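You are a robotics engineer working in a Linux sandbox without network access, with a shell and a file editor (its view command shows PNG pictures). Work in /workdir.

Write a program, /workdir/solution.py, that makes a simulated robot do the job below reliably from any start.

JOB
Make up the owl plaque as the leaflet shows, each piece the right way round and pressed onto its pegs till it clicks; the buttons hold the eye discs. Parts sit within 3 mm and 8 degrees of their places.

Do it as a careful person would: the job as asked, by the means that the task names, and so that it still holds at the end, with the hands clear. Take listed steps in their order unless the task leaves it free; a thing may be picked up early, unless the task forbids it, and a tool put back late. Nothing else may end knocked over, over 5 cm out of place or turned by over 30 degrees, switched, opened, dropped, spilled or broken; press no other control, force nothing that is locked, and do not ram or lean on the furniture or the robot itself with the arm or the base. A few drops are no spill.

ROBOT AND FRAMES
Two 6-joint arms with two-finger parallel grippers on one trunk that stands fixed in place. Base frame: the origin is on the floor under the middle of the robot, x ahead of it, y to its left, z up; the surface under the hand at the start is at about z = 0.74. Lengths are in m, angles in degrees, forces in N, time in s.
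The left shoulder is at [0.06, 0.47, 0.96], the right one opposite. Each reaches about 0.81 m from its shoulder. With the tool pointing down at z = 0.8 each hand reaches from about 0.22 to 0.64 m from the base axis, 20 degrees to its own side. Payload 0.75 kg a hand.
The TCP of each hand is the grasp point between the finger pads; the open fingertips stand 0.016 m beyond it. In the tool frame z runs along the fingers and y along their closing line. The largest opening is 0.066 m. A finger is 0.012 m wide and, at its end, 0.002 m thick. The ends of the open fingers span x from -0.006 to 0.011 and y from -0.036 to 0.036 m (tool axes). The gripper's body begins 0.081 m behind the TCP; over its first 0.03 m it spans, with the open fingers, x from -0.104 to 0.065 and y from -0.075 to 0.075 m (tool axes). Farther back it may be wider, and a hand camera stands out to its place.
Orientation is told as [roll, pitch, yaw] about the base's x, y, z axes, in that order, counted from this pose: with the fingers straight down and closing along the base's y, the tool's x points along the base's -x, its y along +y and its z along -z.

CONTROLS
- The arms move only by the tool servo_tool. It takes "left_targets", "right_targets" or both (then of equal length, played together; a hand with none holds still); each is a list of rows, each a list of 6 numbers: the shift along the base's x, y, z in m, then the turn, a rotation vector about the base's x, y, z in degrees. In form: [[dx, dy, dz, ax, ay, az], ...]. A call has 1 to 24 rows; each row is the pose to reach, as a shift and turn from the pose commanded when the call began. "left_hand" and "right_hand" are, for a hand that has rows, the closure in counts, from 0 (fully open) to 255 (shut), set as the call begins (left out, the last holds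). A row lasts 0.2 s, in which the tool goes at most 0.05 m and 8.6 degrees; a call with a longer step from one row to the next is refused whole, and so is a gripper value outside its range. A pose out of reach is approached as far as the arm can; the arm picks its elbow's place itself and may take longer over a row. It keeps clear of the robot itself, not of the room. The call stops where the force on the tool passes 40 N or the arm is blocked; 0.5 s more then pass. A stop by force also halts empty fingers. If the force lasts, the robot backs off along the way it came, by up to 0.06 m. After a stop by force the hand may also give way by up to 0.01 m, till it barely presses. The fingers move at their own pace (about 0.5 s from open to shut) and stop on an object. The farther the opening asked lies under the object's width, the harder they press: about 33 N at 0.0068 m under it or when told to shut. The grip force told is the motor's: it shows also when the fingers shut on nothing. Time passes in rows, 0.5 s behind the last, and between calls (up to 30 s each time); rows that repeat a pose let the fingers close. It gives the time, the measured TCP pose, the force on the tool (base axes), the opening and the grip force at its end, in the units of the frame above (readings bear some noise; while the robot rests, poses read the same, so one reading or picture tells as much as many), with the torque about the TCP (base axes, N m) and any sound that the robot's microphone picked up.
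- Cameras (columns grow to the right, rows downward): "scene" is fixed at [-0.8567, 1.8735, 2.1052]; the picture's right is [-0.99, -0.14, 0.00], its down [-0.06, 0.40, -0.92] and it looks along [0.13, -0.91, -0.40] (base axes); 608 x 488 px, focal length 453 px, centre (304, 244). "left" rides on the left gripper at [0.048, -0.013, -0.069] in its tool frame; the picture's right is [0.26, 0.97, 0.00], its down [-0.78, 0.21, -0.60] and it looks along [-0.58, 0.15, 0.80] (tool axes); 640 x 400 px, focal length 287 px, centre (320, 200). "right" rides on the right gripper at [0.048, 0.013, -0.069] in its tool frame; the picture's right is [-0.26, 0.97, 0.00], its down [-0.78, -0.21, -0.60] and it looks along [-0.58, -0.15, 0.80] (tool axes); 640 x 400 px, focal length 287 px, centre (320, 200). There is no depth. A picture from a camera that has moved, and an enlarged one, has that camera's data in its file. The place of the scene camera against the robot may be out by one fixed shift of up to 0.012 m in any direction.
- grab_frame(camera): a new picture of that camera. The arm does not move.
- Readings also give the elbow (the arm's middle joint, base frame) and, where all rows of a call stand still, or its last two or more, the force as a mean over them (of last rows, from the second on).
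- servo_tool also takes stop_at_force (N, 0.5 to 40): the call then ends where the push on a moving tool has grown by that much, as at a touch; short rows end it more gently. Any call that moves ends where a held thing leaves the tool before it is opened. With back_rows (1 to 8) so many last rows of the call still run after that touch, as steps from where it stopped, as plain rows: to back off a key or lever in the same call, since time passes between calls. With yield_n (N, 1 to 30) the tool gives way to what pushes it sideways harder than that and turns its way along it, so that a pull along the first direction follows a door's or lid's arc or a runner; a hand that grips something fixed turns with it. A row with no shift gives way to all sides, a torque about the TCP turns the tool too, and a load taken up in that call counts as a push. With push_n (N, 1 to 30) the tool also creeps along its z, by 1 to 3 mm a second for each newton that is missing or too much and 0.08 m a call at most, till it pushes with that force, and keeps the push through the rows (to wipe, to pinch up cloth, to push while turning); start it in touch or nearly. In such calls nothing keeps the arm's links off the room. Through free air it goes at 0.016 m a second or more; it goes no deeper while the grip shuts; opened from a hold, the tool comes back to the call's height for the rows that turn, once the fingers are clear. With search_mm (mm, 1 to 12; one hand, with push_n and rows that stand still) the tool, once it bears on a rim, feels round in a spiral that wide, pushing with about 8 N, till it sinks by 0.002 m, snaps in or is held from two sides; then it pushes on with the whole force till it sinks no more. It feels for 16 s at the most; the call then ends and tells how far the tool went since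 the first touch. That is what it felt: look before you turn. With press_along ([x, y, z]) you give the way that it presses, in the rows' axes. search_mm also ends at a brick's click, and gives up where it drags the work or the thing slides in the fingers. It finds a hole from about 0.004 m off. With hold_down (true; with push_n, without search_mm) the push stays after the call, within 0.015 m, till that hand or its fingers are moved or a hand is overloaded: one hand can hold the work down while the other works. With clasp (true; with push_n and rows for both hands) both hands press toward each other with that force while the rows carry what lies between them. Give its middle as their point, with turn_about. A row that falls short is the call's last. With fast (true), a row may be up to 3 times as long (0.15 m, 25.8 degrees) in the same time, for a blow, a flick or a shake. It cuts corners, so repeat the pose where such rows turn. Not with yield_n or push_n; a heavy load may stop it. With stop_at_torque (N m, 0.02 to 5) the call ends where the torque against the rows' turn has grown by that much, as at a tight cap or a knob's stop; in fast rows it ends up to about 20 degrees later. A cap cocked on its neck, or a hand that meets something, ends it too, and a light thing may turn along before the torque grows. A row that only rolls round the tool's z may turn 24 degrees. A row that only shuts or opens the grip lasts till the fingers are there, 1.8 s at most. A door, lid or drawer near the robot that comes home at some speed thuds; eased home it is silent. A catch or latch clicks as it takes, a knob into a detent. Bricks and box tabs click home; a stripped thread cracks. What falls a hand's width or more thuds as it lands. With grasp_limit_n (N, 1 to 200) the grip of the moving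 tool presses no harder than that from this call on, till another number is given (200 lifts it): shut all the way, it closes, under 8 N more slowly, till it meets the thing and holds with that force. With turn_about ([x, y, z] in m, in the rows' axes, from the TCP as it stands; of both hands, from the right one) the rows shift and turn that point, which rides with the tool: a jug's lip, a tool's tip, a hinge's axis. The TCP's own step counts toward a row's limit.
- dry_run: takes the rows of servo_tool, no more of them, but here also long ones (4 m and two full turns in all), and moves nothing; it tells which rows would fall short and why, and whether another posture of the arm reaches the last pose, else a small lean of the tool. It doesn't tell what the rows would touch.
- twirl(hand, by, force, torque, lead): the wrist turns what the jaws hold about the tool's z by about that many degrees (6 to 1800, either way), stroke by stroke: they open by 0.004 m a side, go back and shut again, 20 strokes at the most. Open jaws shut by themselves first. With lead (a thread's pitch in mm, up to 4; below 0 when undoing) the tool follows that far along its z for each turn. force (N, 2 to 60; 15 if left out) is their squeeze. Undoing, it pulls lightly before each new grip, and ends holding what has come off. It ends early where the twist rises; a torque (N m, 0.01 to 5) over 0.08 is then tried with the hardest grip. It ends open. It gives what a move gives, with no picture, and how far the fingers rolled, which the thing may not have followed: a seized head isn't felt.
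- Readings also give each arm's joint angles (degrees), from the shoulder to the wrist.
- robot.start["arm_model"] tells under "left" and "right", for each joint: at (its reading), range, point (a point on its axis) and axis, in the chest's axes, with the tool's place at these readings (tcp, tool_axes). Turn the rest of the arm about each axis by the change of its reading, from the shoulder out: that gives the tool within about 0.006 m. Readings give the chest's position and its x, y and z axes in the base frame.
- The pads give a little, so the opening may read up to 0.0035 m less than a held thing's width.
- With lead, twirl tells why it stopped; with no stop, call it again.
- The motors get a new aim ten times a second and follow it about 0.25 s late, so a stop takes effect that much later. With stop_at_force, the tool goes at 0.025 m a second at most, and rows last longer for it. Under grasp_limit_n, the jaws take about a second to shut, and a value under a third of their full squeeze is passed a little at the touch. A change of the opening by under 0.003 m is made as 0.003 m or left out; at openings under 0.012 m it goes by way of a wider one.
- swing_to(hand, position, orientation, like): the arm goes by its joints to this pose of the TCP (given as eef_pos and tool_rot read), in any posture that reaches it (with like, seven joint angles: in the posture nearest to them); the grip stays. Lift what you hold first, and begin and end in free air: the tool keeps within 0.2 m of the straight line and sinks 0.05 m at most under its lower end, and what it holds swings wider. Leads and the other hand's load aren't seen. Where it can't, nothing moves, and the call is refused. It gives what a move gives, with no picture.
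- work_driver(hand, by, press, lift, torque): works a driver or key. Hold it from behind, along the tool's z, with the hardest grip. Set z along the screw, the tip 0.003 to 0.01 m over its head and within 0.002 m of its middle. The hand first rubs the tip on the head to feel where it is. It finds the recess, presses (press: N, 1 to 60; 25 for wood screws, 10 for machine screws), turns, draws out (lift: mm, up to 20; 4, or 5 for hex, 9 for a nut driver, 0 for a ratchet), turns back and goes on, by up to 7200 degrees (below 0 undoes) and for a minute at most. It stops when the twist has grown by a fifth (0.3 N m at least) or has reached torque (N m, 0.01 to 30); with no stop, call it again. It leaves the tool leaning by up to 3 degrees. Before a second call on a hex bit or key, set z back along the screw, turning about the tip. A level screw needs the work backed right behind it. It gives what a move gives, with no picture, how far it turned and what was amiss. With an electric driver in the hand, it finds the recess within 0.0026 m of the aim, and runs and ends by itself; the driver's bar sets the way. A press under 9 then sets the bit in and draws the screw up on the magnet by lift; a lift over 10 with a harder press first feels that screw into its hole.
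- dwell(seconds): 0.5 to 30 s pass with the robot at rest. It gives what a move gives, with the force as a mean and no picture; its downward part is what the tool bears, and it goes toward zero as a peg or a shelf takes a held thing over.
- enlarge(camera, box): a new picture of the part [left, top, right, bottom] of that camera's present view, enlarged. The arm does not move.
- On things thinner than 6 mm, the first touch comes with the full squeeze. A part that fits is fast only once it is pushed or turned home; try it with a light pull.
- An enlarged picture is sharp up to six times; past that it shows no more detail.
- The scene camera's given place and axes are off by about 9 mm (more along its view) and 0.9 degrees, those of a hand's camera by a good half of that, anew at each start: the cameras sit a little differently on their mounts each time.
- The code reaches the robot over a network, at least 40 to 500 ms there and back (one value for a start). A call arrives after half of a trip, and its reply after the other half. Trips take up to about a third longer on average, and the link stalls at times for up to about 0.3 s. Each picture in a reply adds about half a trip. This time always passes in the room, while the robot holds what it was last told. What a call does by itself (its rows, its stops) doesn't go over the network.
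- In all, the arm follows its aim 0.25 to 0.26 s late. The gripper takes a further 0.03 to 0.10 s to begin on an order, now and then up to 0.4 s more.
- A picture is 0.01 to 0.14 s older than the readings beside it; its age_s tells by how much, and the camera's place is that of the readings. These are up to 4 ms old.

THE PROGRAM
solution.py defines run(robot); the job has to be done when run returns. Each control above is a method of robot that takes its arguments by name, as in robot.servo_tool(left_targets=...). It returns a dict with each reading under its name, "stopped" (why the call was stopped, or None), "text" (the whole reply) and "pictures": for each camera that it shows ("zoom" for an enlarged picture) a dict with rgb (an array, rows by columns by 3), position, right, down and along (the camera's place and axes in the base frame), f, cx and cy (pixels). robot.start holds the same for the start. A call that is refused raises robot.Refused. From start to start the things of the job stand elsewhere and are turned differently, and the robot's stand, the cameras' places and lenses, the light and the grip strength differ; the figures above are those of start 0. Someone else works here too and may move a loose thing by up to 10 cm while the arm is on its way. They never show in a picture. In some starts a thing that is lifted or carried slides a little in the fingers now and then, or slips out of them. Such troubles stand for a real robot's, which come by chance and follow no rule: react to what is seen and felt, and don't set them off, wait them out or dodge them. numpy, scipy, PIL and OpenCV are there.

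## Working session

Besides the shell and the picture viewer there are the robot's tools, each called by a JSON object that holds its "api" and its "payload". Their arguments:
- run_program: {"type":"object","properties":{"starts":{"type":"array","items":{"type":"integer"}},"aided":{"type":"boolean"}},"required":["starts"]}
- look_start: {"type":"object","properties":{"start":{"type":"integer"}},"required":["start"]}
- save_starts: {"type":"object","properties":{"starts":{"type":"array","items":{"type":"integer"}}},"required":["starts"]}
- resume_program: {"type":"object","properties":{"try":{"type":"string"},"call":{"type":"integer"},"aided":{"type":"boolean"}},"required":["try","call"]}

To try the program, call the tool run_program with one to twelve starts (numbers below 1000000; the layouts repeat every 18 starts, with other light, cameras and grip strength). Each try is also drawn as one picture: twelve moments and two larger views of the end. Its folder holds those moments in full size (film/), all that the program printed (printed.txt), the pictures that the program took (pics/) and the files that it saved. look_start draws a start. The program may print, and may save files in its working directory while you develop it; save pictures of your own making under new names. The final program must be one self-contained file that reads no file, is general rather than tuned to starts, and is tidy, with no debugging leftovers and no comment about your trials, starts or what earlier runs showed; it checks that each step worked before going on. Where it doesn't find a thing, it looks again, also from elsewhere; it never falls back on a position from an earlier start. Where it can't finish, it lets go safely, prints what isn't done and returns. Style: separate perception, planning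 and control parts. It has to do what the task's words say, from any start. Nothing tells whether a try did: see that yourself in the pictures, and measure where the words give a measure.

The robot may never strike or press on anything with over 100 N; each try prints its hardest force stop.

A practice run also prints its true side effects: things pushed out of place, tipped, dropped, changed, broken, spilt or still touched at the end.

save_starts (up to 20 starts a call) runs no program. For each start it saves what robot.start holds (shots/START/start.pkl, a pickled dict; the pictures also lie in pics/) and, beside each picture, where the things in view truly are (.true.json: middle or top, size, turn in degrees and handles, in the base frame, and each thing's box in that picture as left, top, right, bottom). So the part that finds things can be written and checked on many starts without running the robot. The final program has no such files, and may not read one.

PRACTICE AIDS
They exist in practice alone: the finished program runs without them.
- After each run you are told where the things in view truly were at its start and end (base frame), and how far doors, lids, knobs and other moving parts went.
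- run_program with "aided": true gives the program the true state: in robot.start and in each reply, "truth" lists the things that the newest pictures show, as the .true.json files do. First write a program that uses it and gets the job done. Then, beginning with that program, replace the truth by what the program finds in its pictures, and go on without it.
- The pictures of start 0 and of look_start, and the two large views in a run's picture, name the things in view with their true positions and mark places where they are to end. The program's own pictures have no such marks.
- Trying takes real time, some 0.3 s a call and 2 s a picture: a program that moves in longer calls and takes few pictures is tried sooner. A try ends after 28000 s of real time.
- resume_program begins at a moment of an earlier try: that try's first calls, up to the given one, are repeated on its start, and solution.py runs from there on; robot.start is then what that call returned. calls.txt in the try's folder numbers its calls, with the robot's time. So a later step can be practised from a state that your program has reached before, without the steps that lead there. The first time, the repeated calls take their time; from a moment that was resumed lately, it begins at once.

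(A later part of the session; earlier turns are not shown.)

```bash
cd /workdir; ls; ls dev dev/src runs; wc -l dev/src/*.py; cat dev/mk.sh; cat dev/src/00_head.py dev/src/10_parts.py
```

```text
dev
pics
runs
shots
solution.py
start0
dev:
ba1.py
cal1.py
common.py
ctl0.py
dv.py
e1.py
e2.py
e3.py
e4.py
e5.py
explib.py
fing.py
kin.py
layouts.py
leaf.py
mk.sh
outl.py
outl2.py
probe.py
rp.py
show.py
src
tr.py
x1.py
x2.py
x3.py

dev/src:
00_head.py
10_parts.py
20_perception.py
25_finding.py
30_model.py
35_scene.py
40_planning.py
50_control.py
60_job.py

runs:
002_start1
003_start0
004_start0
005_start3
006_start3
007_start3
010_start3
011_start3
012_start3
013_start3
014_start3
015_start3
016_start3
  107 dev/src/00_head.py
  158 dev/src/10_parts.py
  188 dev/src/20_perception.py
   57 dev/src/25_finding.py
  184 dev/src/30_model.py
  109 dev/src/35_scene.py
  168 dev/src/40_planning.py
   97 dev/src/50_control.py
  124 dev/src/60_job.py
 1192 total
#!/bin/bash
cd /workdir; cat dev/src/*.py dev/probe.py "$@" > solution.py; python -c "import ast;ast.parse(open('solution.py').read())"
"""Make up the owl plaque: press its nine pieces onto the back board in the leaflet's order.

The arms' readings are some degrees out, so the program calibrates both arms on the board while it
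works, and steers every grasp and every push by what the hand's own camera sees.
Lengths are in metres and angles in radians unless a name says otherwise; poses are 4 x 4 matrices.
"""
import copy
import itertools
from collections import namedtuple

import cv2
import numpy as np
from scipy import ndimage
from scipy.spatial.transform import Rotation

MM = 0.001
DEG = np.pi / 180
TABLE_Z = 0.74


# ======================================================================================
# Geometry
# ======================================================================================

def frame(position=(0, 0, 0), turn=(0, 0, 0)):
    """The pose with this position and this rotation vector."""
    pose = np.eye(4)
    pose[:3, :3] = cv2.Rodrigues(np.array(turn, float))[0]
    pose[:3, 3] = position
    return pose


def flat(x, y, yaw, z=TABLE_Z):
    return frame((x, y, z), (0, 0, yaw))


def inverse(pose):
    back = np.eye(4)
    back[:3, :3] = pose[:3, :3].T
    back[:3, 3] = -pose[:3, 3] @ pose[:3, :3]
    return back


def apply(pose, points):
    return np.asarray(points) @ pose[:3, :3].T + pose[:3, 3]


def nudge(pose, step):
    """The pose after a shift and a turn (six numbers) in its own axes."""
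    return pose @ frame(step[:3], step[3:])


def step_between(start, end):
    """The six numbers with which nudge() takes one pose to the other."""
    change = inverse(start) @ end
    return np.r_[change[:3, 3], Rotation.from_matrix(change[:3, :3]).as_rotvec()]


def raised(pose, height):
    return frame((0, 0, height)) @ pose


def yaw_of(pose):
    return np.arctan2(pose[1, 0], pose[0, 0])


def tilt_of(pose):
    return np.arccos(np.clip(pose[2, 2], -1, 1))


def distance(first, second):
    """How far apart two poses are, seen from above."""
    return np.linalg.norm(first[:2, 3] - second[:2, 3])


def wrap(angle):
    return (angle + np.pi) % (2 * np.pi) - np.pi


def at_height(points, z):
    return np.c_[points, np.broadcast_to(z, len(points))]


def oval(x, half_length, half_width, count=32):
    angles = np.linspace(0, 2 * np.pi, count, endpoint=False)
    return np.c_[x + half_length * np.cos(angles), half_width * np.sin(angles)] * MM


def mirrored(half):
    """A closed outline, anticlockwise, from its upper half in millimetres."""
    half = np.array(half, float)
    return np.vstack([half, half[-2:0:-1] * [1, -1]]) * MM


def resample(outline, spacing):
    """Evenly spaced points on a closed outline, and the directions in which it runs there."""
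    closed = np.vstack([outline, outline[:1]])
    run = np.r_[0, np.cumsum(np.linalg.norm(np.diff(closed, axis=0), axis=1))]
    stops = np.linspace(0, run[-1], int(run[-1] / spacing), endpoint=False)

    def point(where):
        return np.stack([np.interp(where % run[-1], run, closed[:, i]) for i in (0, 1)], axis=1)

    along = point(stops + 0.8 * MM) - point(stops - 0.8 * MM)
    return point(stops), along / np.linalg.norm(along, axis=1, keepdims=True)


# ======================================================================================
# The parts, the plaque and the gripper
# ======================================================================================

# Colours are (brightness, warmth, greenness): logarithms, counted from the mat's colour.
Colour = namedtuple("Colour", "mean spread")
MAT = Colour((0.0, 0.0, 0.0), (0.60, 0.14, 0.030))
BROWN = Colour((-0.2, 0.62, -0.085), (0.60, 0.16, 0.045))
BARE_WOOD = Colour((0.1, 0.48, -0.05), (0.60, 0.18, 0.050))
GREEN = Colour((-0.25, 0.04, 0.36), (0.60, 0.16, 0.080))
YELLOW = Colour((0.1, 0.83, 0.15), (0.60, 0.20, 0.080))
CREAM = Colour((0.3, 0.2, -0.085), (0.35, 0.11, 0.030))
ORANGE = Colour((-0.15, 1.12, -0.056), (0.60, 0.17, 0.070))
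PURPLE = Colour((-0.1, -0.17, -0.46), (0.60, 0.16, 0.110))
WHITE = Colour((0.45, -0.01, -0.125), (0.28, 0.11, 0.030))
BLACK = Colour((-0.95, 0.02, -0.125), (0.40, 0.14, 0.040))
PAPER = Colour((0.4, 0.03, -0.125), (0.35, 0.14, 0.035))
FINGER = Colour((-1.5, 0.1, -0.11), (0.50, 0.25, 0.060))

# Points on edges, each with the edge's direction, the way out of the part and the part's colour.
# A `shaded` edge is told by a drop in brightness, any other by a change of colour.
Contour = namedtuple("Contour", "points along outward mean spread shaded")


def contour(points, along, outward, colour, shaded=False):
    count = len(points)
    return Contour(points, along, outward, np.tile(colour.mean, (count, 1)),
                   np.tile(colour.spread, (count, 1)), np.full(count, shaded))


def level_contour(outline, height_mm, colour, shaded=False, spacing=1.5 * MM):
    points, along = resample(outline, spacing)
    return contour(at_height(points, height_mm * MM), at_height(along, 0),
                   at_height(along[:, ::-1] * [1, -1], 0), colour, shaded)


def joined(contours):
    return Contour(*(np.concatenate(column) for column in zip(*contours)))


def chosen(outline, keep):
    return Contour(*(column[keep] for column in outline))


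class Shape:
    """A flat part: an outline drawn up from z = 0 to its height, with x towards the owl's head."""

    def __init__(self, name, outline, height_mm, colour, marks=()):
        self.name, self.outline, self.height, self.colour = name, outline, height_mm * MM, colour
        self.radius = np.linalg.norm(outline, axis=1).max()
        self.round = np.linalg.norm(outline, axis=1).min() > 0.95 * self.radius
        self.corners = np.vstack([at_height(outline, 0), at_height(outline, self.height)])
        self.rim, self.marks = level_contour(outline, height_mm, colour), list(marks)

    def seen_from(self, eye, lifted=False):
        """The edges that show to an eye at this point; a lying part's foot is lost in its shadow."""
        near = np.sum((eye - self.rim.points) * self.rim.outward, axis=1) > 0
        foot = chosen(self.rim._replace(points=self.rim.points * [1, 1, 0]), near)
        if self.colour is BLACK:
            return joined([chosen(self.rim, ~near), foot] + self.marks)
        return joined([self.rim._replace(shaded=near)] + self.marks + [foot] * lifted)


SHORT_PEGS = np.array([(-90, 36), (-90, -36), (-51, 0), (-9, 0), (29, 0),
                       (-28, 51), (2, 51), (-28, -51), (2, -51)]) * MM
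EYE_POSTS = np.array([(63, 31), (63, -31)]) * MM
PEG_TOPS = [level_contour(oval(0, 2.2, 2.2) + peg, top_mm, BARE_WOOD, shaded=True)
            for pegs, top_mm in ((SHORT_PEGS, 15), (EYE_POSTS, 25.5)) for peg in pegs]
BOARD = Shape("board", mirrored([
    (101.9, 0), (101.3, 11), (99.3, 21.8), (99.1, 25.8), (100.7, 29.4), (118.7, 59.5), (119.2, 61.3),
    (118.5, 63), (116.7, 63.8), (69.7, 65.8), (66.7, 66.1), (60.8, 67.3), (55.9, 67.7), (49.9, 67.1),
    (46, 66.1), (41.4, 64.2), (35.4, 60.7), (33.4, 60.2), (30.6, 60.9), (20.3, 67), (12, 70.5),
    (4.3, 72.9), (-3.5, 74.6), (-12.4, 75.4), (-16.4, 75.5), (-27.4, 74.7), (-33.3, 73.5), (-40, 71.7),
    (-47.5, 68.7), (-52, 66.7), (-61.5, 61.1), (-64.7, 58.7), (-70.8, 53.5), (-73.4, 52), (-75.3, 51.8),
    (-93.3, 51.7), (-96.3, 51.5), (-99.2, 50.7), (-101.4, 48.8), (-102.2, 46.9), (-102.5, 45),
    (-102.6, 0)]), 8, BROWN, marks=PEG_TOPS)
PERCH = Shape("perch", mirrored([
    (64.9, 0), (64.9, 3), (64.4, 5.1), (63.2, 6.7), (61.8, 7.5), (60, 7.9), (-60, 7.9), (-61.8, 7.5),
    (-63.2, 6.7), (-64.4, 5.1), (-64.9, 3), (-64.9, 0)]), 11, GREEN,
    marks=[level_contour(oval(x, 2.15, 7.3), 11, YELLOW) for x in (-17, -11.8, -6.6, 6.6, 11.8, 17)])
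BELLY = Shape("belly", mirrored([
    (39.9, 0), (39.7, 2.9), (38.8, 6.1), (37.6, 9), (36.3, 11), (33, 14.5), (30.8, 16.2), (27.9, 17.7),
    (24.7, 18.9), (20.3, 19.8), (-3.6, 23.3), (-8.7, 23.8), (-15.7, 23.8), (-20, 23), (-25.4, 20.9),
    (-28.9, 19), (-31.6, 16.9), (-34.5, 14.1), (-36.8, 11.1), (-38.6, 7.2), (-39.5, 4), (-39.9, 0)]),
    11, CREAM)
BEAK = Shape("beak", mirrored([
    (12.9, 0), (12.7, 0.9), (8.3, 9.2), (7.4, 10.1), (6.6, 10.4), (5.7, 10.4), (-11.4, 2.1),
    (-12.5, 1.2), (-12.9, 0)]), 11, ORANGE)
WING = Shape("wing", mirrored([
    (41.9, 0), (41.6, 2.9), (40.9, 5.3), (39.7, 7.6), (37.8, 10), (35.6, 11.7), (33.1, 13), (30.6, 13.7),
    (27.7, 14), (18.5, 14), (-3.7, 13.2), (-9.1, 12.7), (-11.9, 12.2), (-17, 10.9), (-24.7, 8.4),
    (-40, 2.9), (-40.7, 2.4), (-41.6, 1.3), (-41.9, 0)]), 11, PURPLE)
DISC = Shape("eye disc", oval(0, 22.9, 22.9, 48), 10, WHITE,
             marks=[level_contour(oval(0, 5.1, 5.1)[::-1], 10, WHITE, shaded=True)])
BUTTON = Shape("eye button", oval(0, 12.9, 12.9), 10, BLACK)
PIECES = (PERCH, BELLY, WING, DISC, BUTTON, BEAK)

# Where a piece belongs on the board, and how far up the peg under it stands.
Place = namedtuple("Place", "shape pose peg_height")


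def places(shape, spots, z_mm=8, peg_mm=7, yaw=0):
    return [Place(shape, flat(x * MM, y * MM, yaw, z_mm * MM), peg_mm * MM) for x, y in spots]


STEPS = [places(PERCH, [(-90, 0)], yaw=90 * DEG),
         places(BELLY, [(-30, 0)]),
         places(BEAK, [(26, 0)]),
         places(WING, [(-22, 51), (-22, -51)]),
         places(DISC, [(63, 31), (63, -31)], peg_mm=18),
         places(BUTTON, [(63, 31), (63, -31)], z_mm=18, peg_mm=8)]

# Ways to pinch a piece: the middle between the pads, the turn of the tool against the piece, the width.
Pinch = namedtuple("Pinch", "x y yaw width")


def pinches(x_mm, y_mm, yaw_deg, width_mm):
    return [Pinch(x_mm * MM, y_mm * MM, (yaw_deg + half) * DEG, width_mm * MM) for half in (0, 180)]


PINCHES = {PERCH: pinches(0, 0, 0, 16), BELLY: pinches(0, 0, 0, 47), WING: pinches(9, 0, 0, 27.2),
           BEAK: pinches(2.8, -1.6, 25.9, 19.2) + pinches(2.8, 1.6, -25.9, 19.2),
           DISC: pinches(0, 0, 0, 45.6)[:1], BUTTON: pinches(0, 0, 0, 26)[:1]}

LEAFLET_SIZE = np.array([0.193, 0.42, 0.265])

FULL_OPENING = 66 * MM
TOOL_DOWN = np.diag([-1.0, 1, -1, 1])
FINGERTIP = np.array([3.3, 0, 16.6]) * MM
FINGERTIP_WIDTH = 10 * MM

# The finger on the tool's +y side, with its pad at y = 0: its blade and knuckle, and three of its edges.
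FINGER_HULLS = [np.array(hull) * MM for hull in (
    [(8.3, 0, 16.6), (8.3, 1.6, 16.6), (-1.7, 0, 16.6), (-1.7, 1.6, 16.6), (19, 25, -35), (22, 5, -42),
     (-23, 5, -45), (-23, 26, -45)],
    [(19, 5, -37), (19, 27, -37), (29, 5, -46), (29, 27, -46), (30, 5, -58), (30, 27, -58),
     (-23, 5, -45), (-23, 27, -45)])]
FINGER_EDGES = [((7, 0, 16.6), (-0.3, 0, 16.6), (0, 0, 1), 8),
                ((8.71, 2.49, 14.6), (13.94, 13.93, -11.4), (1, 1, 0), 16),
                ((-2.34, 0.18, 14.6), (-13.69, 3.22, -18.4), (-1, -1, 0), 16)]
GRIPPER_BODY = np.array([point for point in itertools.product(
    np.linspace(-0.104, 0.065, 7), np.linspace(-0.075, 0.075, 7), (-0.081, -0.13, -0.2))])


def finger_hulls(opening):
    return [(hull + [0, opening / 2, 0]) * [1, side, 1] for hull in FINGER_HULLS for side in (1, -1)]


def finger_contour(opening):
    parts = []
    for (first, last, outward, count), side in itertools.product(FINGER_EDGES, (1, -1)):
        mirror = np.array([1, side, 1])
        points = (np.linspace(first, last, count) * MM + [0, opening / 2, 0]) * mirror
        along = (points[-1] - points[0]) / np.linalg.norm(points[-1] - points[0])
        parts.append(contour(points, np.tile(along, (count, 1)), np.tile(outward * mirror, (count, 1)), FINGER))
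    return joined(parts)
```

```bash
cd /workdir; cat dev/src/20_perception.py dev/src/25_finding.py
```

```text
# ======================================================================================
# Perception
# ======================================================================================

def colour_of(rgb):
    logs = np.log(np.maximum(rgb, 0.01))
    red, green, blue = np.moveaxis(logs, -1, 0)
    return np.stack([logs.mean(axis=-1), red - blue, green - (red + blue) / 2], axis=-1)


def unlikeness(colours, mean, spread):
    return np.linalg.norm((colours - np.float32(mean)) / np.float32(spread), axis=-1)


def sample(image, pixels):
    pixels = np.float32(pixels) - 0.5
    return cv2.remap(image, pixels[..., 0], pixels[..., 1], cv2.INTER_LINEAR,
                     borderMode=cv2.BORDER_REPLICATE)


class View:
    """A hand camera's picture, balanced on the mat's colour, and the posture it was taken in."""

    def __init__(self, picture, side, joints, calibration, last_mat):
        self.side, self.joints, self.calibration = side, joints, calibration
        self.refresh()
        self.focal, self.centre = picture["f"], np.array([picture["cx"], picture["cy"]])
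        rgb = cv2.GaussianBlur(np.float32(picture["rgb"]), (0, 0), 0.6) + 8
        light, warmth, green = np.moveaxis(colour_of(cv2.blur(rgb, (5, 5))[::3, ::3]), -1, 0)
        on_mat = (green > 0.09) & (green < 0.3) & (np.abs(warmth) < 0.45) & (light > 3.9)
        if on_mat.mean() > 0.02:
            self.mat = np.median(rgb[::3, ::3][on_mat], axis=0)
        else:
            self.mat = last_mat
        self.image = rgb / self.mat
        self.hidden = np.zeros(rgb.shape[:2], np.uint8)

    def refresh(self):
        """Take the tool's and the camera's poses from the calibration as it now stands."""
        self.tool = self.calibration.tool(self.side, self.joints)
        self.camera = self.tool @ self.calibration.mount(self.side)
        return self

    def project(self, points, camera=None):
        local = apply(inverse(self.camera if camera is None else camera), points)
        return self.centre + self.focal * local[..., :2] / np.maximum(local[..., 2:], 5 * MM)

    def without(self, hulls, margin=5):
        """The same view with these convex bodies masked out."""
        other = copy.copy(self.refresh())
        other.hidden = self.hidden.copy()
        for hull in hulls:
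            if apply(inverse(self.camera), hull)[:, 2].min() > 0:
                corners = cv2.convexHull(np.int32(self.project(hull)))
                cv2.fillConvexPoly(other.hidden, corners, 1)
                cv2.polylines(other.hidden, [corners], True, 1, 2 * margin + 1)
        return other

    def shows(self, pixels, border=3):
        height, width = self.hidden.shape
        inside = np.all((pixels > border) & (pixels < [width - border, height - border]), axis=-1)
        column, row = np.moveaxis(np.int32(pixels * inside[..., None]), -1, 0)
        return inside & (self.hidden[row, column] == 0)

    def from_above(self, colour, grid, z):
        """Per grid point at height z: 1 where the colour is seen, -1 where not, 0 where unknown."""
        pixels = self.project(np.dstack([grid, np.full(grid.shape[:2], z)]))
        colours = colour_of(sample(cv2.blur(self.image, (2, 2), anchor=(0, 0)), pixels - 0.5))
        return np.float32(np.clip(2.8 - unlikeness(colours, *colour), -1, 1) * self.shows(pixels))


# Edges found in a picture: the part's points, the pixels and normals that they belong on, and weights.
Edges = namedtuple("Edges", "points pixels normals weights")
Fit = namedtuple("Fit", "pose edges seen agreement")


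def edge_scores(profile, outline, gap):
    """How much each step of each profile, less `gap` steps at its ends, looks like the edge sought."""
    smooth = ndimage.gaussian_filter1d(profile, 1.2, axis=1)
    red, green, blue = np.moveaxis(ndimage.gaussian_filter1d(profile, 1.4, axis=1, order=1), -1, 0)
    fade, shaded = -(red + green + blue) / 3, outline.shaded[:, None]
    slope = np.where(shaded, fade, np.sqrt((0.3 * fade) ** 2 + (red - blue) ** 2 + (2 * green - red - blue) ** 2))
    colours = colour_of(smooth)
    unlike = unlikeness(colours, outline.mean[:, None], outline.spread[:, None])
    inner, outer = np.s_[:, :-2 * gap], np.s_[:, 2 * gap:]
    change = np.where(shaded, (colours[inner][..., 0] - colours[outer][..., 0]) / 0.25,
                      (unlike[outer] - unlike[inner]) / 2.5)
    sharpness = np.tanh(np.maximum(slope / smooth.mean(axis=-1), 0)[:, gap:-gap] / 0.03)
    return sharpness * np.clip(change, 0, 1) * np.exp(-(unlike[inner] / 4) ** 2), slope


def trace(view, outline, pose, reach):
    """Look across each visible point of a contour for its edge, up to `reach` pixels away."""
    outline = chosen(outline, view.shows(view.project(apply(pose, outline.points))))
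    world = apply(pose, outline.points)
    if len(world) == 0:
        return Edges(world, np.zeros((0, 2)), np.zeros((0, 2)), np.zeros(0))
    pixels = view.project(world)
    along, out = (view.project(world + 0.1 * MM * way @ pose[:3, :3].T) - pixels
                  for way in (outline.along, outline.outward))
    along /= np.linalg.norm(along, axis=1, keepdims=True) + 1e-12
    normals = along[:, ::-1] * [1, -1]
    normals *= np.where(np.sum(normals * out, axis=1) < 0, -1, 1)[:, None]

    gap = 5
    offsets = np.arange(-2 * reach - gap, 2 * reach + gap + 1) / 2
    line = pixels[:, None] + offsets[:, None] * normals[:, None]
    profile = sum(sample(view.image, line + side * along[:, None]) for side in (-1, 0, 1)) / 3
    score, slope = edge_scores(profile, outline, gap)
    before, middle, after = (slope[:, gap + k:len(offsets) - gap + k] for k in (-1, 0, 1))
    score *= (middle >= before) & (middle > after) & view.shows(line[:, gap:-gap])
    best = np.argmax(score * np.exp(-(offsets[gap:-gap] / reach) ** 2), axis=1)
    pick = np.arange(len(best)), best
    bend = np.minimum(before[pick] - 2 * middle[pick] + after[pick], -1e-9)
    where = offsets[gap + best] + np.clip((before[pick] - after[pick]) / (2 * bend), -0.5, 0.5) / 2
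    return Edges(outline.points, pixels + where[:, None] * normals, normals, np.minimum(score[pick] / 0.4, 1))


def misses(view, edges, pose, camera=None):
    """By how many pixels the edges lie outside those of the part at this pose."""
    return np.sum((edges.pixels - view.project(apply(pose, edges.points), camera)) * edges.normals, axis=1)


def fit(view, outline_from, pose, spread, reach=3 * MM, prior=None):
    """Settle a part's pose on its edges; `spread` is how far it may stray from `prior`, in its own axes."""
    prior, spread = pose if prior is None else prior, np.array(spread)
    scale = view.focal / np.linalg.norm(pose[:3, 3] - view.camera[:3, 3])
    noise = np.hypot(0.4, 0.15 * MM * scale)
    trust = 0.25 / noise ** 2
    pixels, reaches = reach * scale, [2, 2]
    while pixels > 2.5:
        reaches.insert(-2, int(np.ceil(pixels)))
        pixels *= 0.6
    for pixels in reaches:
        outline = outline_from(apply(inverse(pose), view.camera[:3, 3]))
        edges = trace(view, outline, pose, pixels)
        for width in max(pixels / 2, noise), max(pixels / 3, noise), max(pixels / 4, noise):
            error = misses(view, edges, pose)
            slopes = np.stack([(error - misses(view, edges, nudge(pose, 1e-6 * axis))) / 1e-6
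                               for axis in np.eye(6)], axis=1)
            weights = edges.weights / (1 + (error / width / 1.5) ** 2) ** 2 * trust
            normal = slopes.T @ (weights[:, None] * slopes) + np.diag(spread ** -2)
            pose = nudge(pose, np.linalg.solve(normal, slopes.T @ (weights * error)
                                               + step_between(pose, prior) / spread ** 2))
    agreeing = edges.weights * np.exp(-(misses(view, edges, pose) / (2.5 * noise)) ** 4)
    return Fit(pose, edges._replace(weights=agreeing * trust), len(agreeing) / len(outline.points),
               agreeing.sum() / max(len(agreeing), 8))


def grid_around(centre, half_size, cell):
    return np.dstack(np.meshgrid(*(np.arange(c - h, c + h, cell)
                                   for c, h in zip(centre, np.broadcast_to(half_size, 2)))))


def stencil(outline, yaw, cell, band):
    """Weights that answer to a band inside a turned outline against a band outside it."""
    half = int((np.linalg.norm(outline, axis=1).max() + band) / cell) + 2
    corners = apply(flat(0, 0, yaw, 0), at_height(outline, 0))[:, :2] / cell + half
    mask = np.zeros((2 * half + 1,) * 2, np.uint8)
    cv2.fillPoly(mask, [np.int32(np.round(corners * 16))], 1, shift=4)
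    inside, outside = (m & (cv2.distanceTransform(np.uint8(m), cv2.DIST_L2, 3) <= band / cell)
                       for m in (mask == 1, mask == 0))
    return np.float32(inside / inside.sum() - outside / outside.sum()) / 2


def search(view, shape, centre, half_size, z=TABLE_Z, count=3):
    """Rough poses of a shape lying flat at height z near `centre`, the likeliest first."""
    cell = np.clip(shape.radius / 25, 1.2 * MM, 3 * MM)
    grid = grid_around(centre, np.add(half_size, shape.radius), cell)
    evidence = view.from_above(shape.colour, grid, z + shape.height / 2)
    if np.sum(evidence > 0.5) * cell ** 2 < 0.2 * cv2.contourArea(np.float32(shape.outline)):
        return []
    yaws = [0] if shape.round else np.arange(0, 360, 5 if shape is BOARD else 10) * DEG
    band = np.clip(shape.radius / 6, 5 * MM, 12 * MM)
    scores = np.stack([cv2.filter2D(evidence, -1, stencil(shape.outline, yaw, cell, band),
                                    borderType=cv2.BORDER_CONSTANT) for yaw in yaws])
    poses = []
    for _ in range(count):
        turn, row, column = np.unravel_index(np.argmax(scores), scores.shape)
        if scores[turn, row, column] < 0.2:
            break
        poses.append(flat(*grid[row, column], yaws[turn], z))
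        alike = np.abs(wrap(np.array(yaws) - yaws[turn])) < 40 * DEG
        near = np.linalg.norm(grid - grid[row, column], axis=-1) < max(shape.radius * 0.6, 12 * MM)
        scores[alike[:, None, None] & near] = 0
    return poses


def convincing(found, seen=0.3):
    return bool(found is not None and found.seen >= seen and found.agreement >= 0.6)


def merit(found):
    return found.agreement * min(found.seen + 0.3, 1)


def lying_spread(shape, lean):
    """How freely a lying part is fitted; `lean` holds the doubts about its height and two tilts."""
    return np.r_[0.02, 0.02, lean, 1e-4 if shape.round else 0.3]


def find_all(view, shape, centre, half_size, lean, z=TABLE_Z, count=4):
    """The well-fitting poses of a shape that lies at height z near `centre`, the best first."""
    reach = 12 * MM if shape is BOARD else 5 * MM
    fits = [fit(view, shape.seen_from, pose, lying_spread(shape, lean), reach)
            for pose in search(view, shape, centre, half_size, z, count)]
    return sorted(filter(convincing, fits), key=merit, reverse=True)


def track(view, shape, pose, lean, half_size):
    """The shape where it is expected or, if it has been moved, within `half_size` of there."""
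    found = fit(view, shape.seen_from, pose, lying_spread(shape, lean))
    if convincing(found, seen=0.1) and found.agreement > 0.8:
        return found
    fits = find_all(view, shape, pose[:2, 3], half_size, lean, pose[2, 3])
    return max(fits + [found] * convincing(found, seen=0.1), key=lambda f: f.agreement, default=None)


def find_fingers(view, opening):
    outline = finger_contour(opening)
    starts = [(0, 0, 0), (6, 0, 0), (-6, 0, 0), (0, 6, 0), (0, -6, 0)]
    return max((fit(view, lambda eye: outline, view.tool @ frame(np.array(start) * MM),
                    [6 * MM] * 3 + [0.5 * DEG] * 3, 8 * MM, view.tool) for start in starts), key=merit)


def find_leaflet(views):
    """The pose of the middle of the leaflet's foot, with x pointing away from the robot, or None."""
    cell, band = 4 * MM, 0.02
    grid = grid_around((0.6, 0), (0.3, 0.7), cell)
    paper, mat = (np.clip(sum(np.maximum(view.from_above(colour, grid, TABLE_Z), 0) for view in views), 0, 1)
                  for colour in (PAPER, MAT))
    window = grid_around((0, 0), (20.5 * cell, 64.5 * cell), cell) + cell / 2
    best = 0.25, None
    for yaw in np.arange(-20, 20.1, 1.5) * DEG:
        ahead, aside = np.moveaxis(window @ flat(0, 0, yaw)[:2, :2], -1, 0)
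        within = np.abs(aside) < LEAFLET_SIZE[1] / 2
        sheet = within & (ahead > 0) & (ahead < band)
        around = (np.abs(aside) < LEAFLET_SIZE[1] / 2 + band) & (np.abs(ahead) < band) & ~sheet
        weights = np.float32(sheet / sheet.sum() - around / around.sum()) / 4
        score = cv2.filter2D(paper - mat, -1, weights, borderType=cv2.BORDER_CONSTANT)
        if score.max() > best[0]:
            best = score.max(), flat(*grid[np.unravel_index(score.argmax(), score.shape)], yaw)
    return best[1]
```

```bash
cd /workdir; cat dev/src/30_model.py dev/src/35_scene.py
```

```text
# ======================================================================================
# Kinematics and calibration
# ======================================================================================

def camera_pose(picture):
    axes = np.array([picture["right"], picture["down"], picture["along"]]).T
    return frame(picture["position"], Rotation.from_matrix(axes).as_rotvec())


def tool_pose(reply, side):
    turn = Rotation.from_euler("xyz", reply[side + "_tool_rot"], degrees=True).as_rotvec()
    return frame(reply[side + "_eef_pos"], turn) @ TOOL_DOWN


def gap_to(pose, goal):
    """Shift and rotation vector from a pose to a goal, in the base's axes."""
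    return np.r_[goal[:3, 3] - pose[:3, 3], Rotation.from_matrix(goal[:3, :3] @ pose[:3, :3].T).as_rotvec()]


class Kinematics:
    """An arm's six turning joints as the robot's own model gives them."""
    JOINTS = [0, 1, 3, 4, 5, 6]
    ELBOW, PITCH, ROLL = 2, 4, 5

    def __init__(self, start, side):
        model = start["arm_model"][side]
        chest = frame(start["chest position"], Rotation.from_matrix(np.array(start["chest axes"]).T).as_rotvec())
        self.home, self.limits = (np.array(model[key])[self.JOINTS] * DEG for key in ("at", "range"))
        self.points = apply(chest, np.array(model["point"])[self.JOINTS])
        axes = np.array(model["axis"])[self.JOINTS] @ chest[:3, :3].T
        self.axes = axes / np.linalg.norm(axes, axis=1, keepdims=True)
        self.tool = chest @ frame(model["tcp"], Rotation.from_matrix(np.array(model["tool_axes"]).T).as_rotvec())
        self.mount = inverse(self.tool) @ camera_pose(start["pictures"][side])

    def _chain(self, joints):
        pose, links = np.eye(4), []
        for axis, point, angle in zip(self.axes, self.points, joints - self.home):
            turn = frame(turn=axis * angle)
            turn[:3, 3] = point - turn[:3, :3] @ point
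            pose = pose @ turn
            links.append(pose)
        return pose @ self.tool, np.array(links)

    def pose(self, joints):
        return self._chain(joints)[0]

    def jacobian(self, joints):
        pose, links = self._chain(joints)
        axes, points = (np.einsum("nij,nj->ni", links[:, :3, :3], v) for v in (self.axes, self.points))
        return np.vstack([np.cross(axes, pose[:3, 3] - points - links[:, :3, 3]).T, axes.T])

    def guess(self, goal):
        """Rough joint angles, elbow up, for a pose with the fingers pointing down."""
        reach = goal[:3, 3] - 0.2 * goal[:3, 2] - self.points[1]
        bearing, sense = np.arctan2(reach[1], reach[0]), np.sign(self.axes[0, 2])
        elbow = 2 * np.arccos(min(np.linalg.norm(reach) / 0.606, 0.98))
        return np.array([sense * bearing, 1.5 - elbow / 2 - 0.2, elbow, 0, 1.8 - elbow / 2,
                         wrap(sense * (bearing - yaw_of(goal @ TOOL_DOWN)))])

    def solve(self, goal, joints):
        """Joint angles near the given ones that reach the pose, or None."""
        scale = np.array([1, 1, 1, 0.2, 0.2, 0.2])
        for _ in range(15):
            error = gap_to(self.pose(joints), goal) * scale
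            if np.linalg.norm(error) < 1e-5:
                return joints
            slopes = self.jacobian(joints) * scale[:, None]
            step = np.linalg.solve(slopes.T @ slopes + 1e-6 * np.eye(6), slopes.T @ error)
            joints = joints + step * min(1, 0.4 / np.abs(step).max())
        return None

    def read(self, reply, side):
        """The joint angles of a reply, sharpened by its more finely given tool position."""
        joints = np.array(reply[side + "_joint angles"])[self.JOINTS] * DEG
        weights = np.array([14, 14, 14, 1, 1, 1])
        slopes = np.vstack([self.jacobian(joints) * weights[:, None], np.eye(6)])
        error = np.r_[gap_to(self.pose(joints), tool_pose(reply, side)) * weights, np.zeros(6)]
        return joints + np.linalg.lstsq(slopes, error, rcond=None)[0]


class Calibration:
    """A Kalman filter over both arms' errors and the poses of the board and of the piece to be picked.

    An arm has an offset at each joint, a small further error that holds only near the posture of its
    last picture, and a shift and turn of its camera on the mount.
    """
    SLOTS = {"left": np.arange(18), "right": np.arange(18, 36),
             "board": np.arange(36, 39), "piece": np.arange(39, 42)}
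    OFFSETS, LOCAL, MOUNT = slice(0, 6), slice(6, 12), slice(12, 18)
    ARM_DOUBT = np.r_[np.array([1.5, 2, 2, 3, 3, 3]) * DEG, np.full(6, 0.08 * DEG),
                      np.array([3.5, 3.5, 7]) * MM, np.full(3, 0.5 * DEG)]
    THING_DOUBT = np.array([0.05, 0.05, 0.3])

    def __init__(self, arms):
        self.arms = arms
        self.state = np.zeros(42)
        self.covariance = np.diag(np.r_[np.tile(self.ARM_DOUBT, 2), np.tile(self.THING_DOUBT, 2)] ** 2)
        self.last_posture = {side: arm.home for side, arm in arms.items()}

    def _nearness(self, side, joints):
        return np.exp(-np.linalg.norm(joints - self.last_posture[side]) / (25 * DEG))

    def joint_errors(self, side, joints, state=None):
        errors = (self.state if state is None else state)[self.SLOTS[side]]
        return errors[self.OFFSETS] + self._nearness(side, joints) * errors[self.LOCAL]

    def tool(self, side, joints, state=None):
        return self.arms[side].pose(joints + self.joint_errors(side, joints, state))

    def mount(self, side, state=None):
        return nudge(self.arms[side].mount, (self.state if state is None else state)[self.SLOTS[side]][self.MOUNT])

    def camera(self, side, joints, state=None):
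        return self.tool(side, joints, state) @ self.mount(side, state)

    def thing(self, name, state=None):
        return flat(*(self.state if state is None else state)[self.SLOTS[name]])

    def arrive(self, side, joints):
        """Note the posture of a new picture: the local errors fade with the way gone since the last."""
        local, nearness = self.SLOTS[side][self.LOCAL], self._nearness(side, joints)
        self.state[local] *= nearness
        self.covariance[local] *= nearness
        self.covariance[:, local] *= nearness
        self.covariance[local, local] += (1 - nearness ** 2) * self.ARM_DOUBT[self.LOCAL] ** 2
        self.last_posture[side] = joints

    def restart(self, name, pose):
        slot = self.SLOTS[name]
        self.state[slot] = *pose[:2, 3], yaw_of(pose)
        self.covariance[slot] = self.covariance[:, slot] = 0
        self.covariance[slot, slot] = self.THING_DOUBT ** 2

    def loosen(self, name):
        """The thing has been touched and may have shifted a little."""
        slot = self.SLOTS[name]
        self.covariance[slot, slot] += np.array([2 * MM, 2 * MM, 1.5 * DEG]) ** 2

    def _doubt(self, view, pose_from, indices):
        """By how much a thing may seem displaced in a picture, in its own axes."""
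        pose = pose_from(self.state)
        slopes = self._slopes(lambda state: step_between(
            pose, view.camera @ inverse(self.camera(view.side, view.joints, state)) @ pose_from(state)),
            self.state, indices)[1]
        return np.sqrt(np.diag(slopes @ self.covariance @ slopes.T))

    def lean(self, view, pose):
        """How far the height and the two tilts of a thing lying at this pose may seem to be out."""
        return 1.5 * self._doubt(view, lambda state: pose, self.SLOTS[view.side])[2:5] + [0.3 * MM, 0.05 * DEG, 0.05 * DEG]

    def see_thing(self, view, name, found):
        """Take in the edges of the board or the piece; one that has been moved is started afresh."""
        indices = np.r_[self.SLOTS[view.side], self.SLOTS[name]]
        doubt = self._doubt(view, lambda state: self.thing(name, state), indices)[[0, 1, 5]]
        jump = step_between(self.thing(name), found.pose)[[0, 1, 5]]
        if np.any(np.abs(jump) > np.minimum(3 * doubt + [MM, MM, DEG], [0.05, 0.05, 0.2])):
            self.restart(name, found.pose)
        self._update(lambda state: misses(view, found.edges, self.thing(name, state),
                                          self.camera(view.side, view.joints, state)), found.edges.weights, indices)

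    def see_fingers(self, view, found):
        self._update(lambda state: misses(view, found.edges, view.tool, view.tool @ self.mount(view.side, state)),
                     found.edges.weights, self.SLOTS[view.side][self.MOUNT])

    @staticmethod
    def _slopes(function, state, indices):
        value = function(state)
        slopes = np.zeros((len(value), len(state)))
        for index in indices:
            slopes[:, index] = (function(state + 1e-6 * np.eye(len(state))[index]) - value) / 1e-6
        return value, slopes

    def _update(self, errors, weights, indices):
        known, state = np.linalg.inv(self.covariance), self.state
        for _ in range(3):
            value, slopes = self._slopes(errors, state, indices)
            total = known + slopes.T @ (weights[:, None] * slopes)
            state = state - np.linalg.solve(total, slopes.T @ (weights * value) + known @ (state - self.state))
        covariance = np.linalg.inv(total)
        # A large correction rests on a rough linearisation, so a little of it stays in doubt.
        self.covariance = (covariance + covariance.T) / 2 + np.diag((0.03 * (state - self.state)) ** 2)
        self.state = state


# ======================================================================================
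# The scene
# ======================================================================================

# A piece, or any other flat thing, where it lies.
Thing = namedtuple("Thing", "shape pose")


def hulls_of(things):
    return [apply(pose, shape.corners) for shape, pose in things]


def outline_of(thing):
    return apply(thing.pose, at_height(resample(thing.shape.outline, 4 * MM)[0], 0))


def room_between(points, things):
    """The least distance, seen from above, from the points to any of the things."""
    room = 0.05
    for shape, pose in things:
        local = apply(inverse(pose), points)[:, :2]
        if np.linalg.norm(local, axis=1).min() < shape.radius + room:
            outline = np.float32(shape.outline / MM)
            room = min(room, *(-cv2.pointPolygonTest(outline, tuple(point / MM), True) * MM for point in local))
    return room


class Scene:
    """Where the leaflet, the board and the loose pieces are, and which places have been filled."""
    MIDDLE, HALF_SIZE = (0.44, 0.0), (0.30, 0.56)

    def __init__(self, calibration):
        self.calibration = calibration
        self.leaflet = None
        self.board_found = False
        self.loose, self.filled = [], []

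    @property
    def board(self):
        return self.calibration.thing("board")

    def seated(self):
        return [Thing(place.shape, self.board @ place.pose) for place in self.filled]

    def wanted(self, shape):
        return sum(place.shape is shape for step in STEPS for place in step) - sum(
            place.shape is shape for place in self.filled)

    def others(self, piece):
        return [thing for thing in self.loose if thing is not piece]

    def _without_leaflet(self, view):
        if self.leaflet is None:
            return view
        depth, width, height = LEAFLET_SIZE
        corners = [(x, y, z) for x, z in ((0, 0), (depth / 3, height / 3)) for y in (-width / 2, width / 2)]
        return view.without([apply(self.leaflet, corners)], margin=0)

    def see_board(self, view, covers=()):
        """Look for the board, where it was or anywhere else, and calibrate on it."""
        clear = view.without(hulls_of(covers))
        if self.board_found:
            lean = self.calibration.lean(clear, self.board)
            found = track(clear.without(hulls_of(self.seated())), BOARD, self.board, lean, 0.12)
        else:
            lean = self.calibration.lean(clear, flat(*self.MIDDLE, 0))
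            found = next(iter(find_all(clear, BOARD, self.MIDDLE, self.HALF_SIZE, lean)), None)
        if not convincing(found, seen=0.1 if self.board_found else 0.35):
            return False
        self.calibration.see_thing(clear, "board", found)
        self.board_found = True
        view.refresh()
        return True

    def see_piece(self, view, piece, half_size):
        """The piece as this view shows it, within `half_size` of where it was, or None."""
        clear = view.without(hulls_of(self.others(piece) + self.seated()), margin=0)
        found = track(clear, piece.shape, piece.pose, self.calibration.lean(clear, piece.pose), half_size)
        if not convincing(found):
            return None
        self.calibration.see_thing(clear, "piece", found)
        view.refresh()
        seen = Thing(piece.shape, self.calibration.thing("piece"))
        self.loose = self.others(piece) + [seen]
        return seen

    def see_held(self, view, shape, held):
        """The pose of the piece in the tool's axes, or None; it slides only in the plane of the pads."""
        view.refresh()
        found = fit(view, lambda eye: shape.seen_from(eye, lifted=True), view.tool @ held,
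                    [MM, MM, 0.5 * MM, 1.5 * DEG, 1.5 * DEG, 1e-4 if shape.round else 3 * DEG])
        return inverse(view.tool) @ found.pose if found.agreement > 0.45 else None

    def take_stock(self, views):
        """Find the pieces that are still loose, each in the view that shows it best."""
        sightings = []
        for view in views:
            clear = self._without_leaflet(view.without(hulls_of(self.seated())))
            lean = self.calibration.lean(clear, flat(*self.MIDDLE, 0))
            for shape in filter(self.wanted, PIECES):
                for found in find_all(clear, shape, self.MIDDLE, self.HALF_SIZE, lean, count=self.wanted(shape) + 2):
                    sightings.append((merit(found), Thing(shape, flat(*found.pose[:2, 3], yaw_of(found.pose)))))
        self.loose = []
        for _, thing in sorted(sightings, key=lambda sighting: -sighting[0]):
            room = room_between(thing.pose[None, :3, 3], self.loose + [Thing(BOARD, self.board)])
            if room > 0 and sum(other.shape is thing.shape for other in self.loose) < self.wanted(thing.shape):
                self.loose.append(thing)
```

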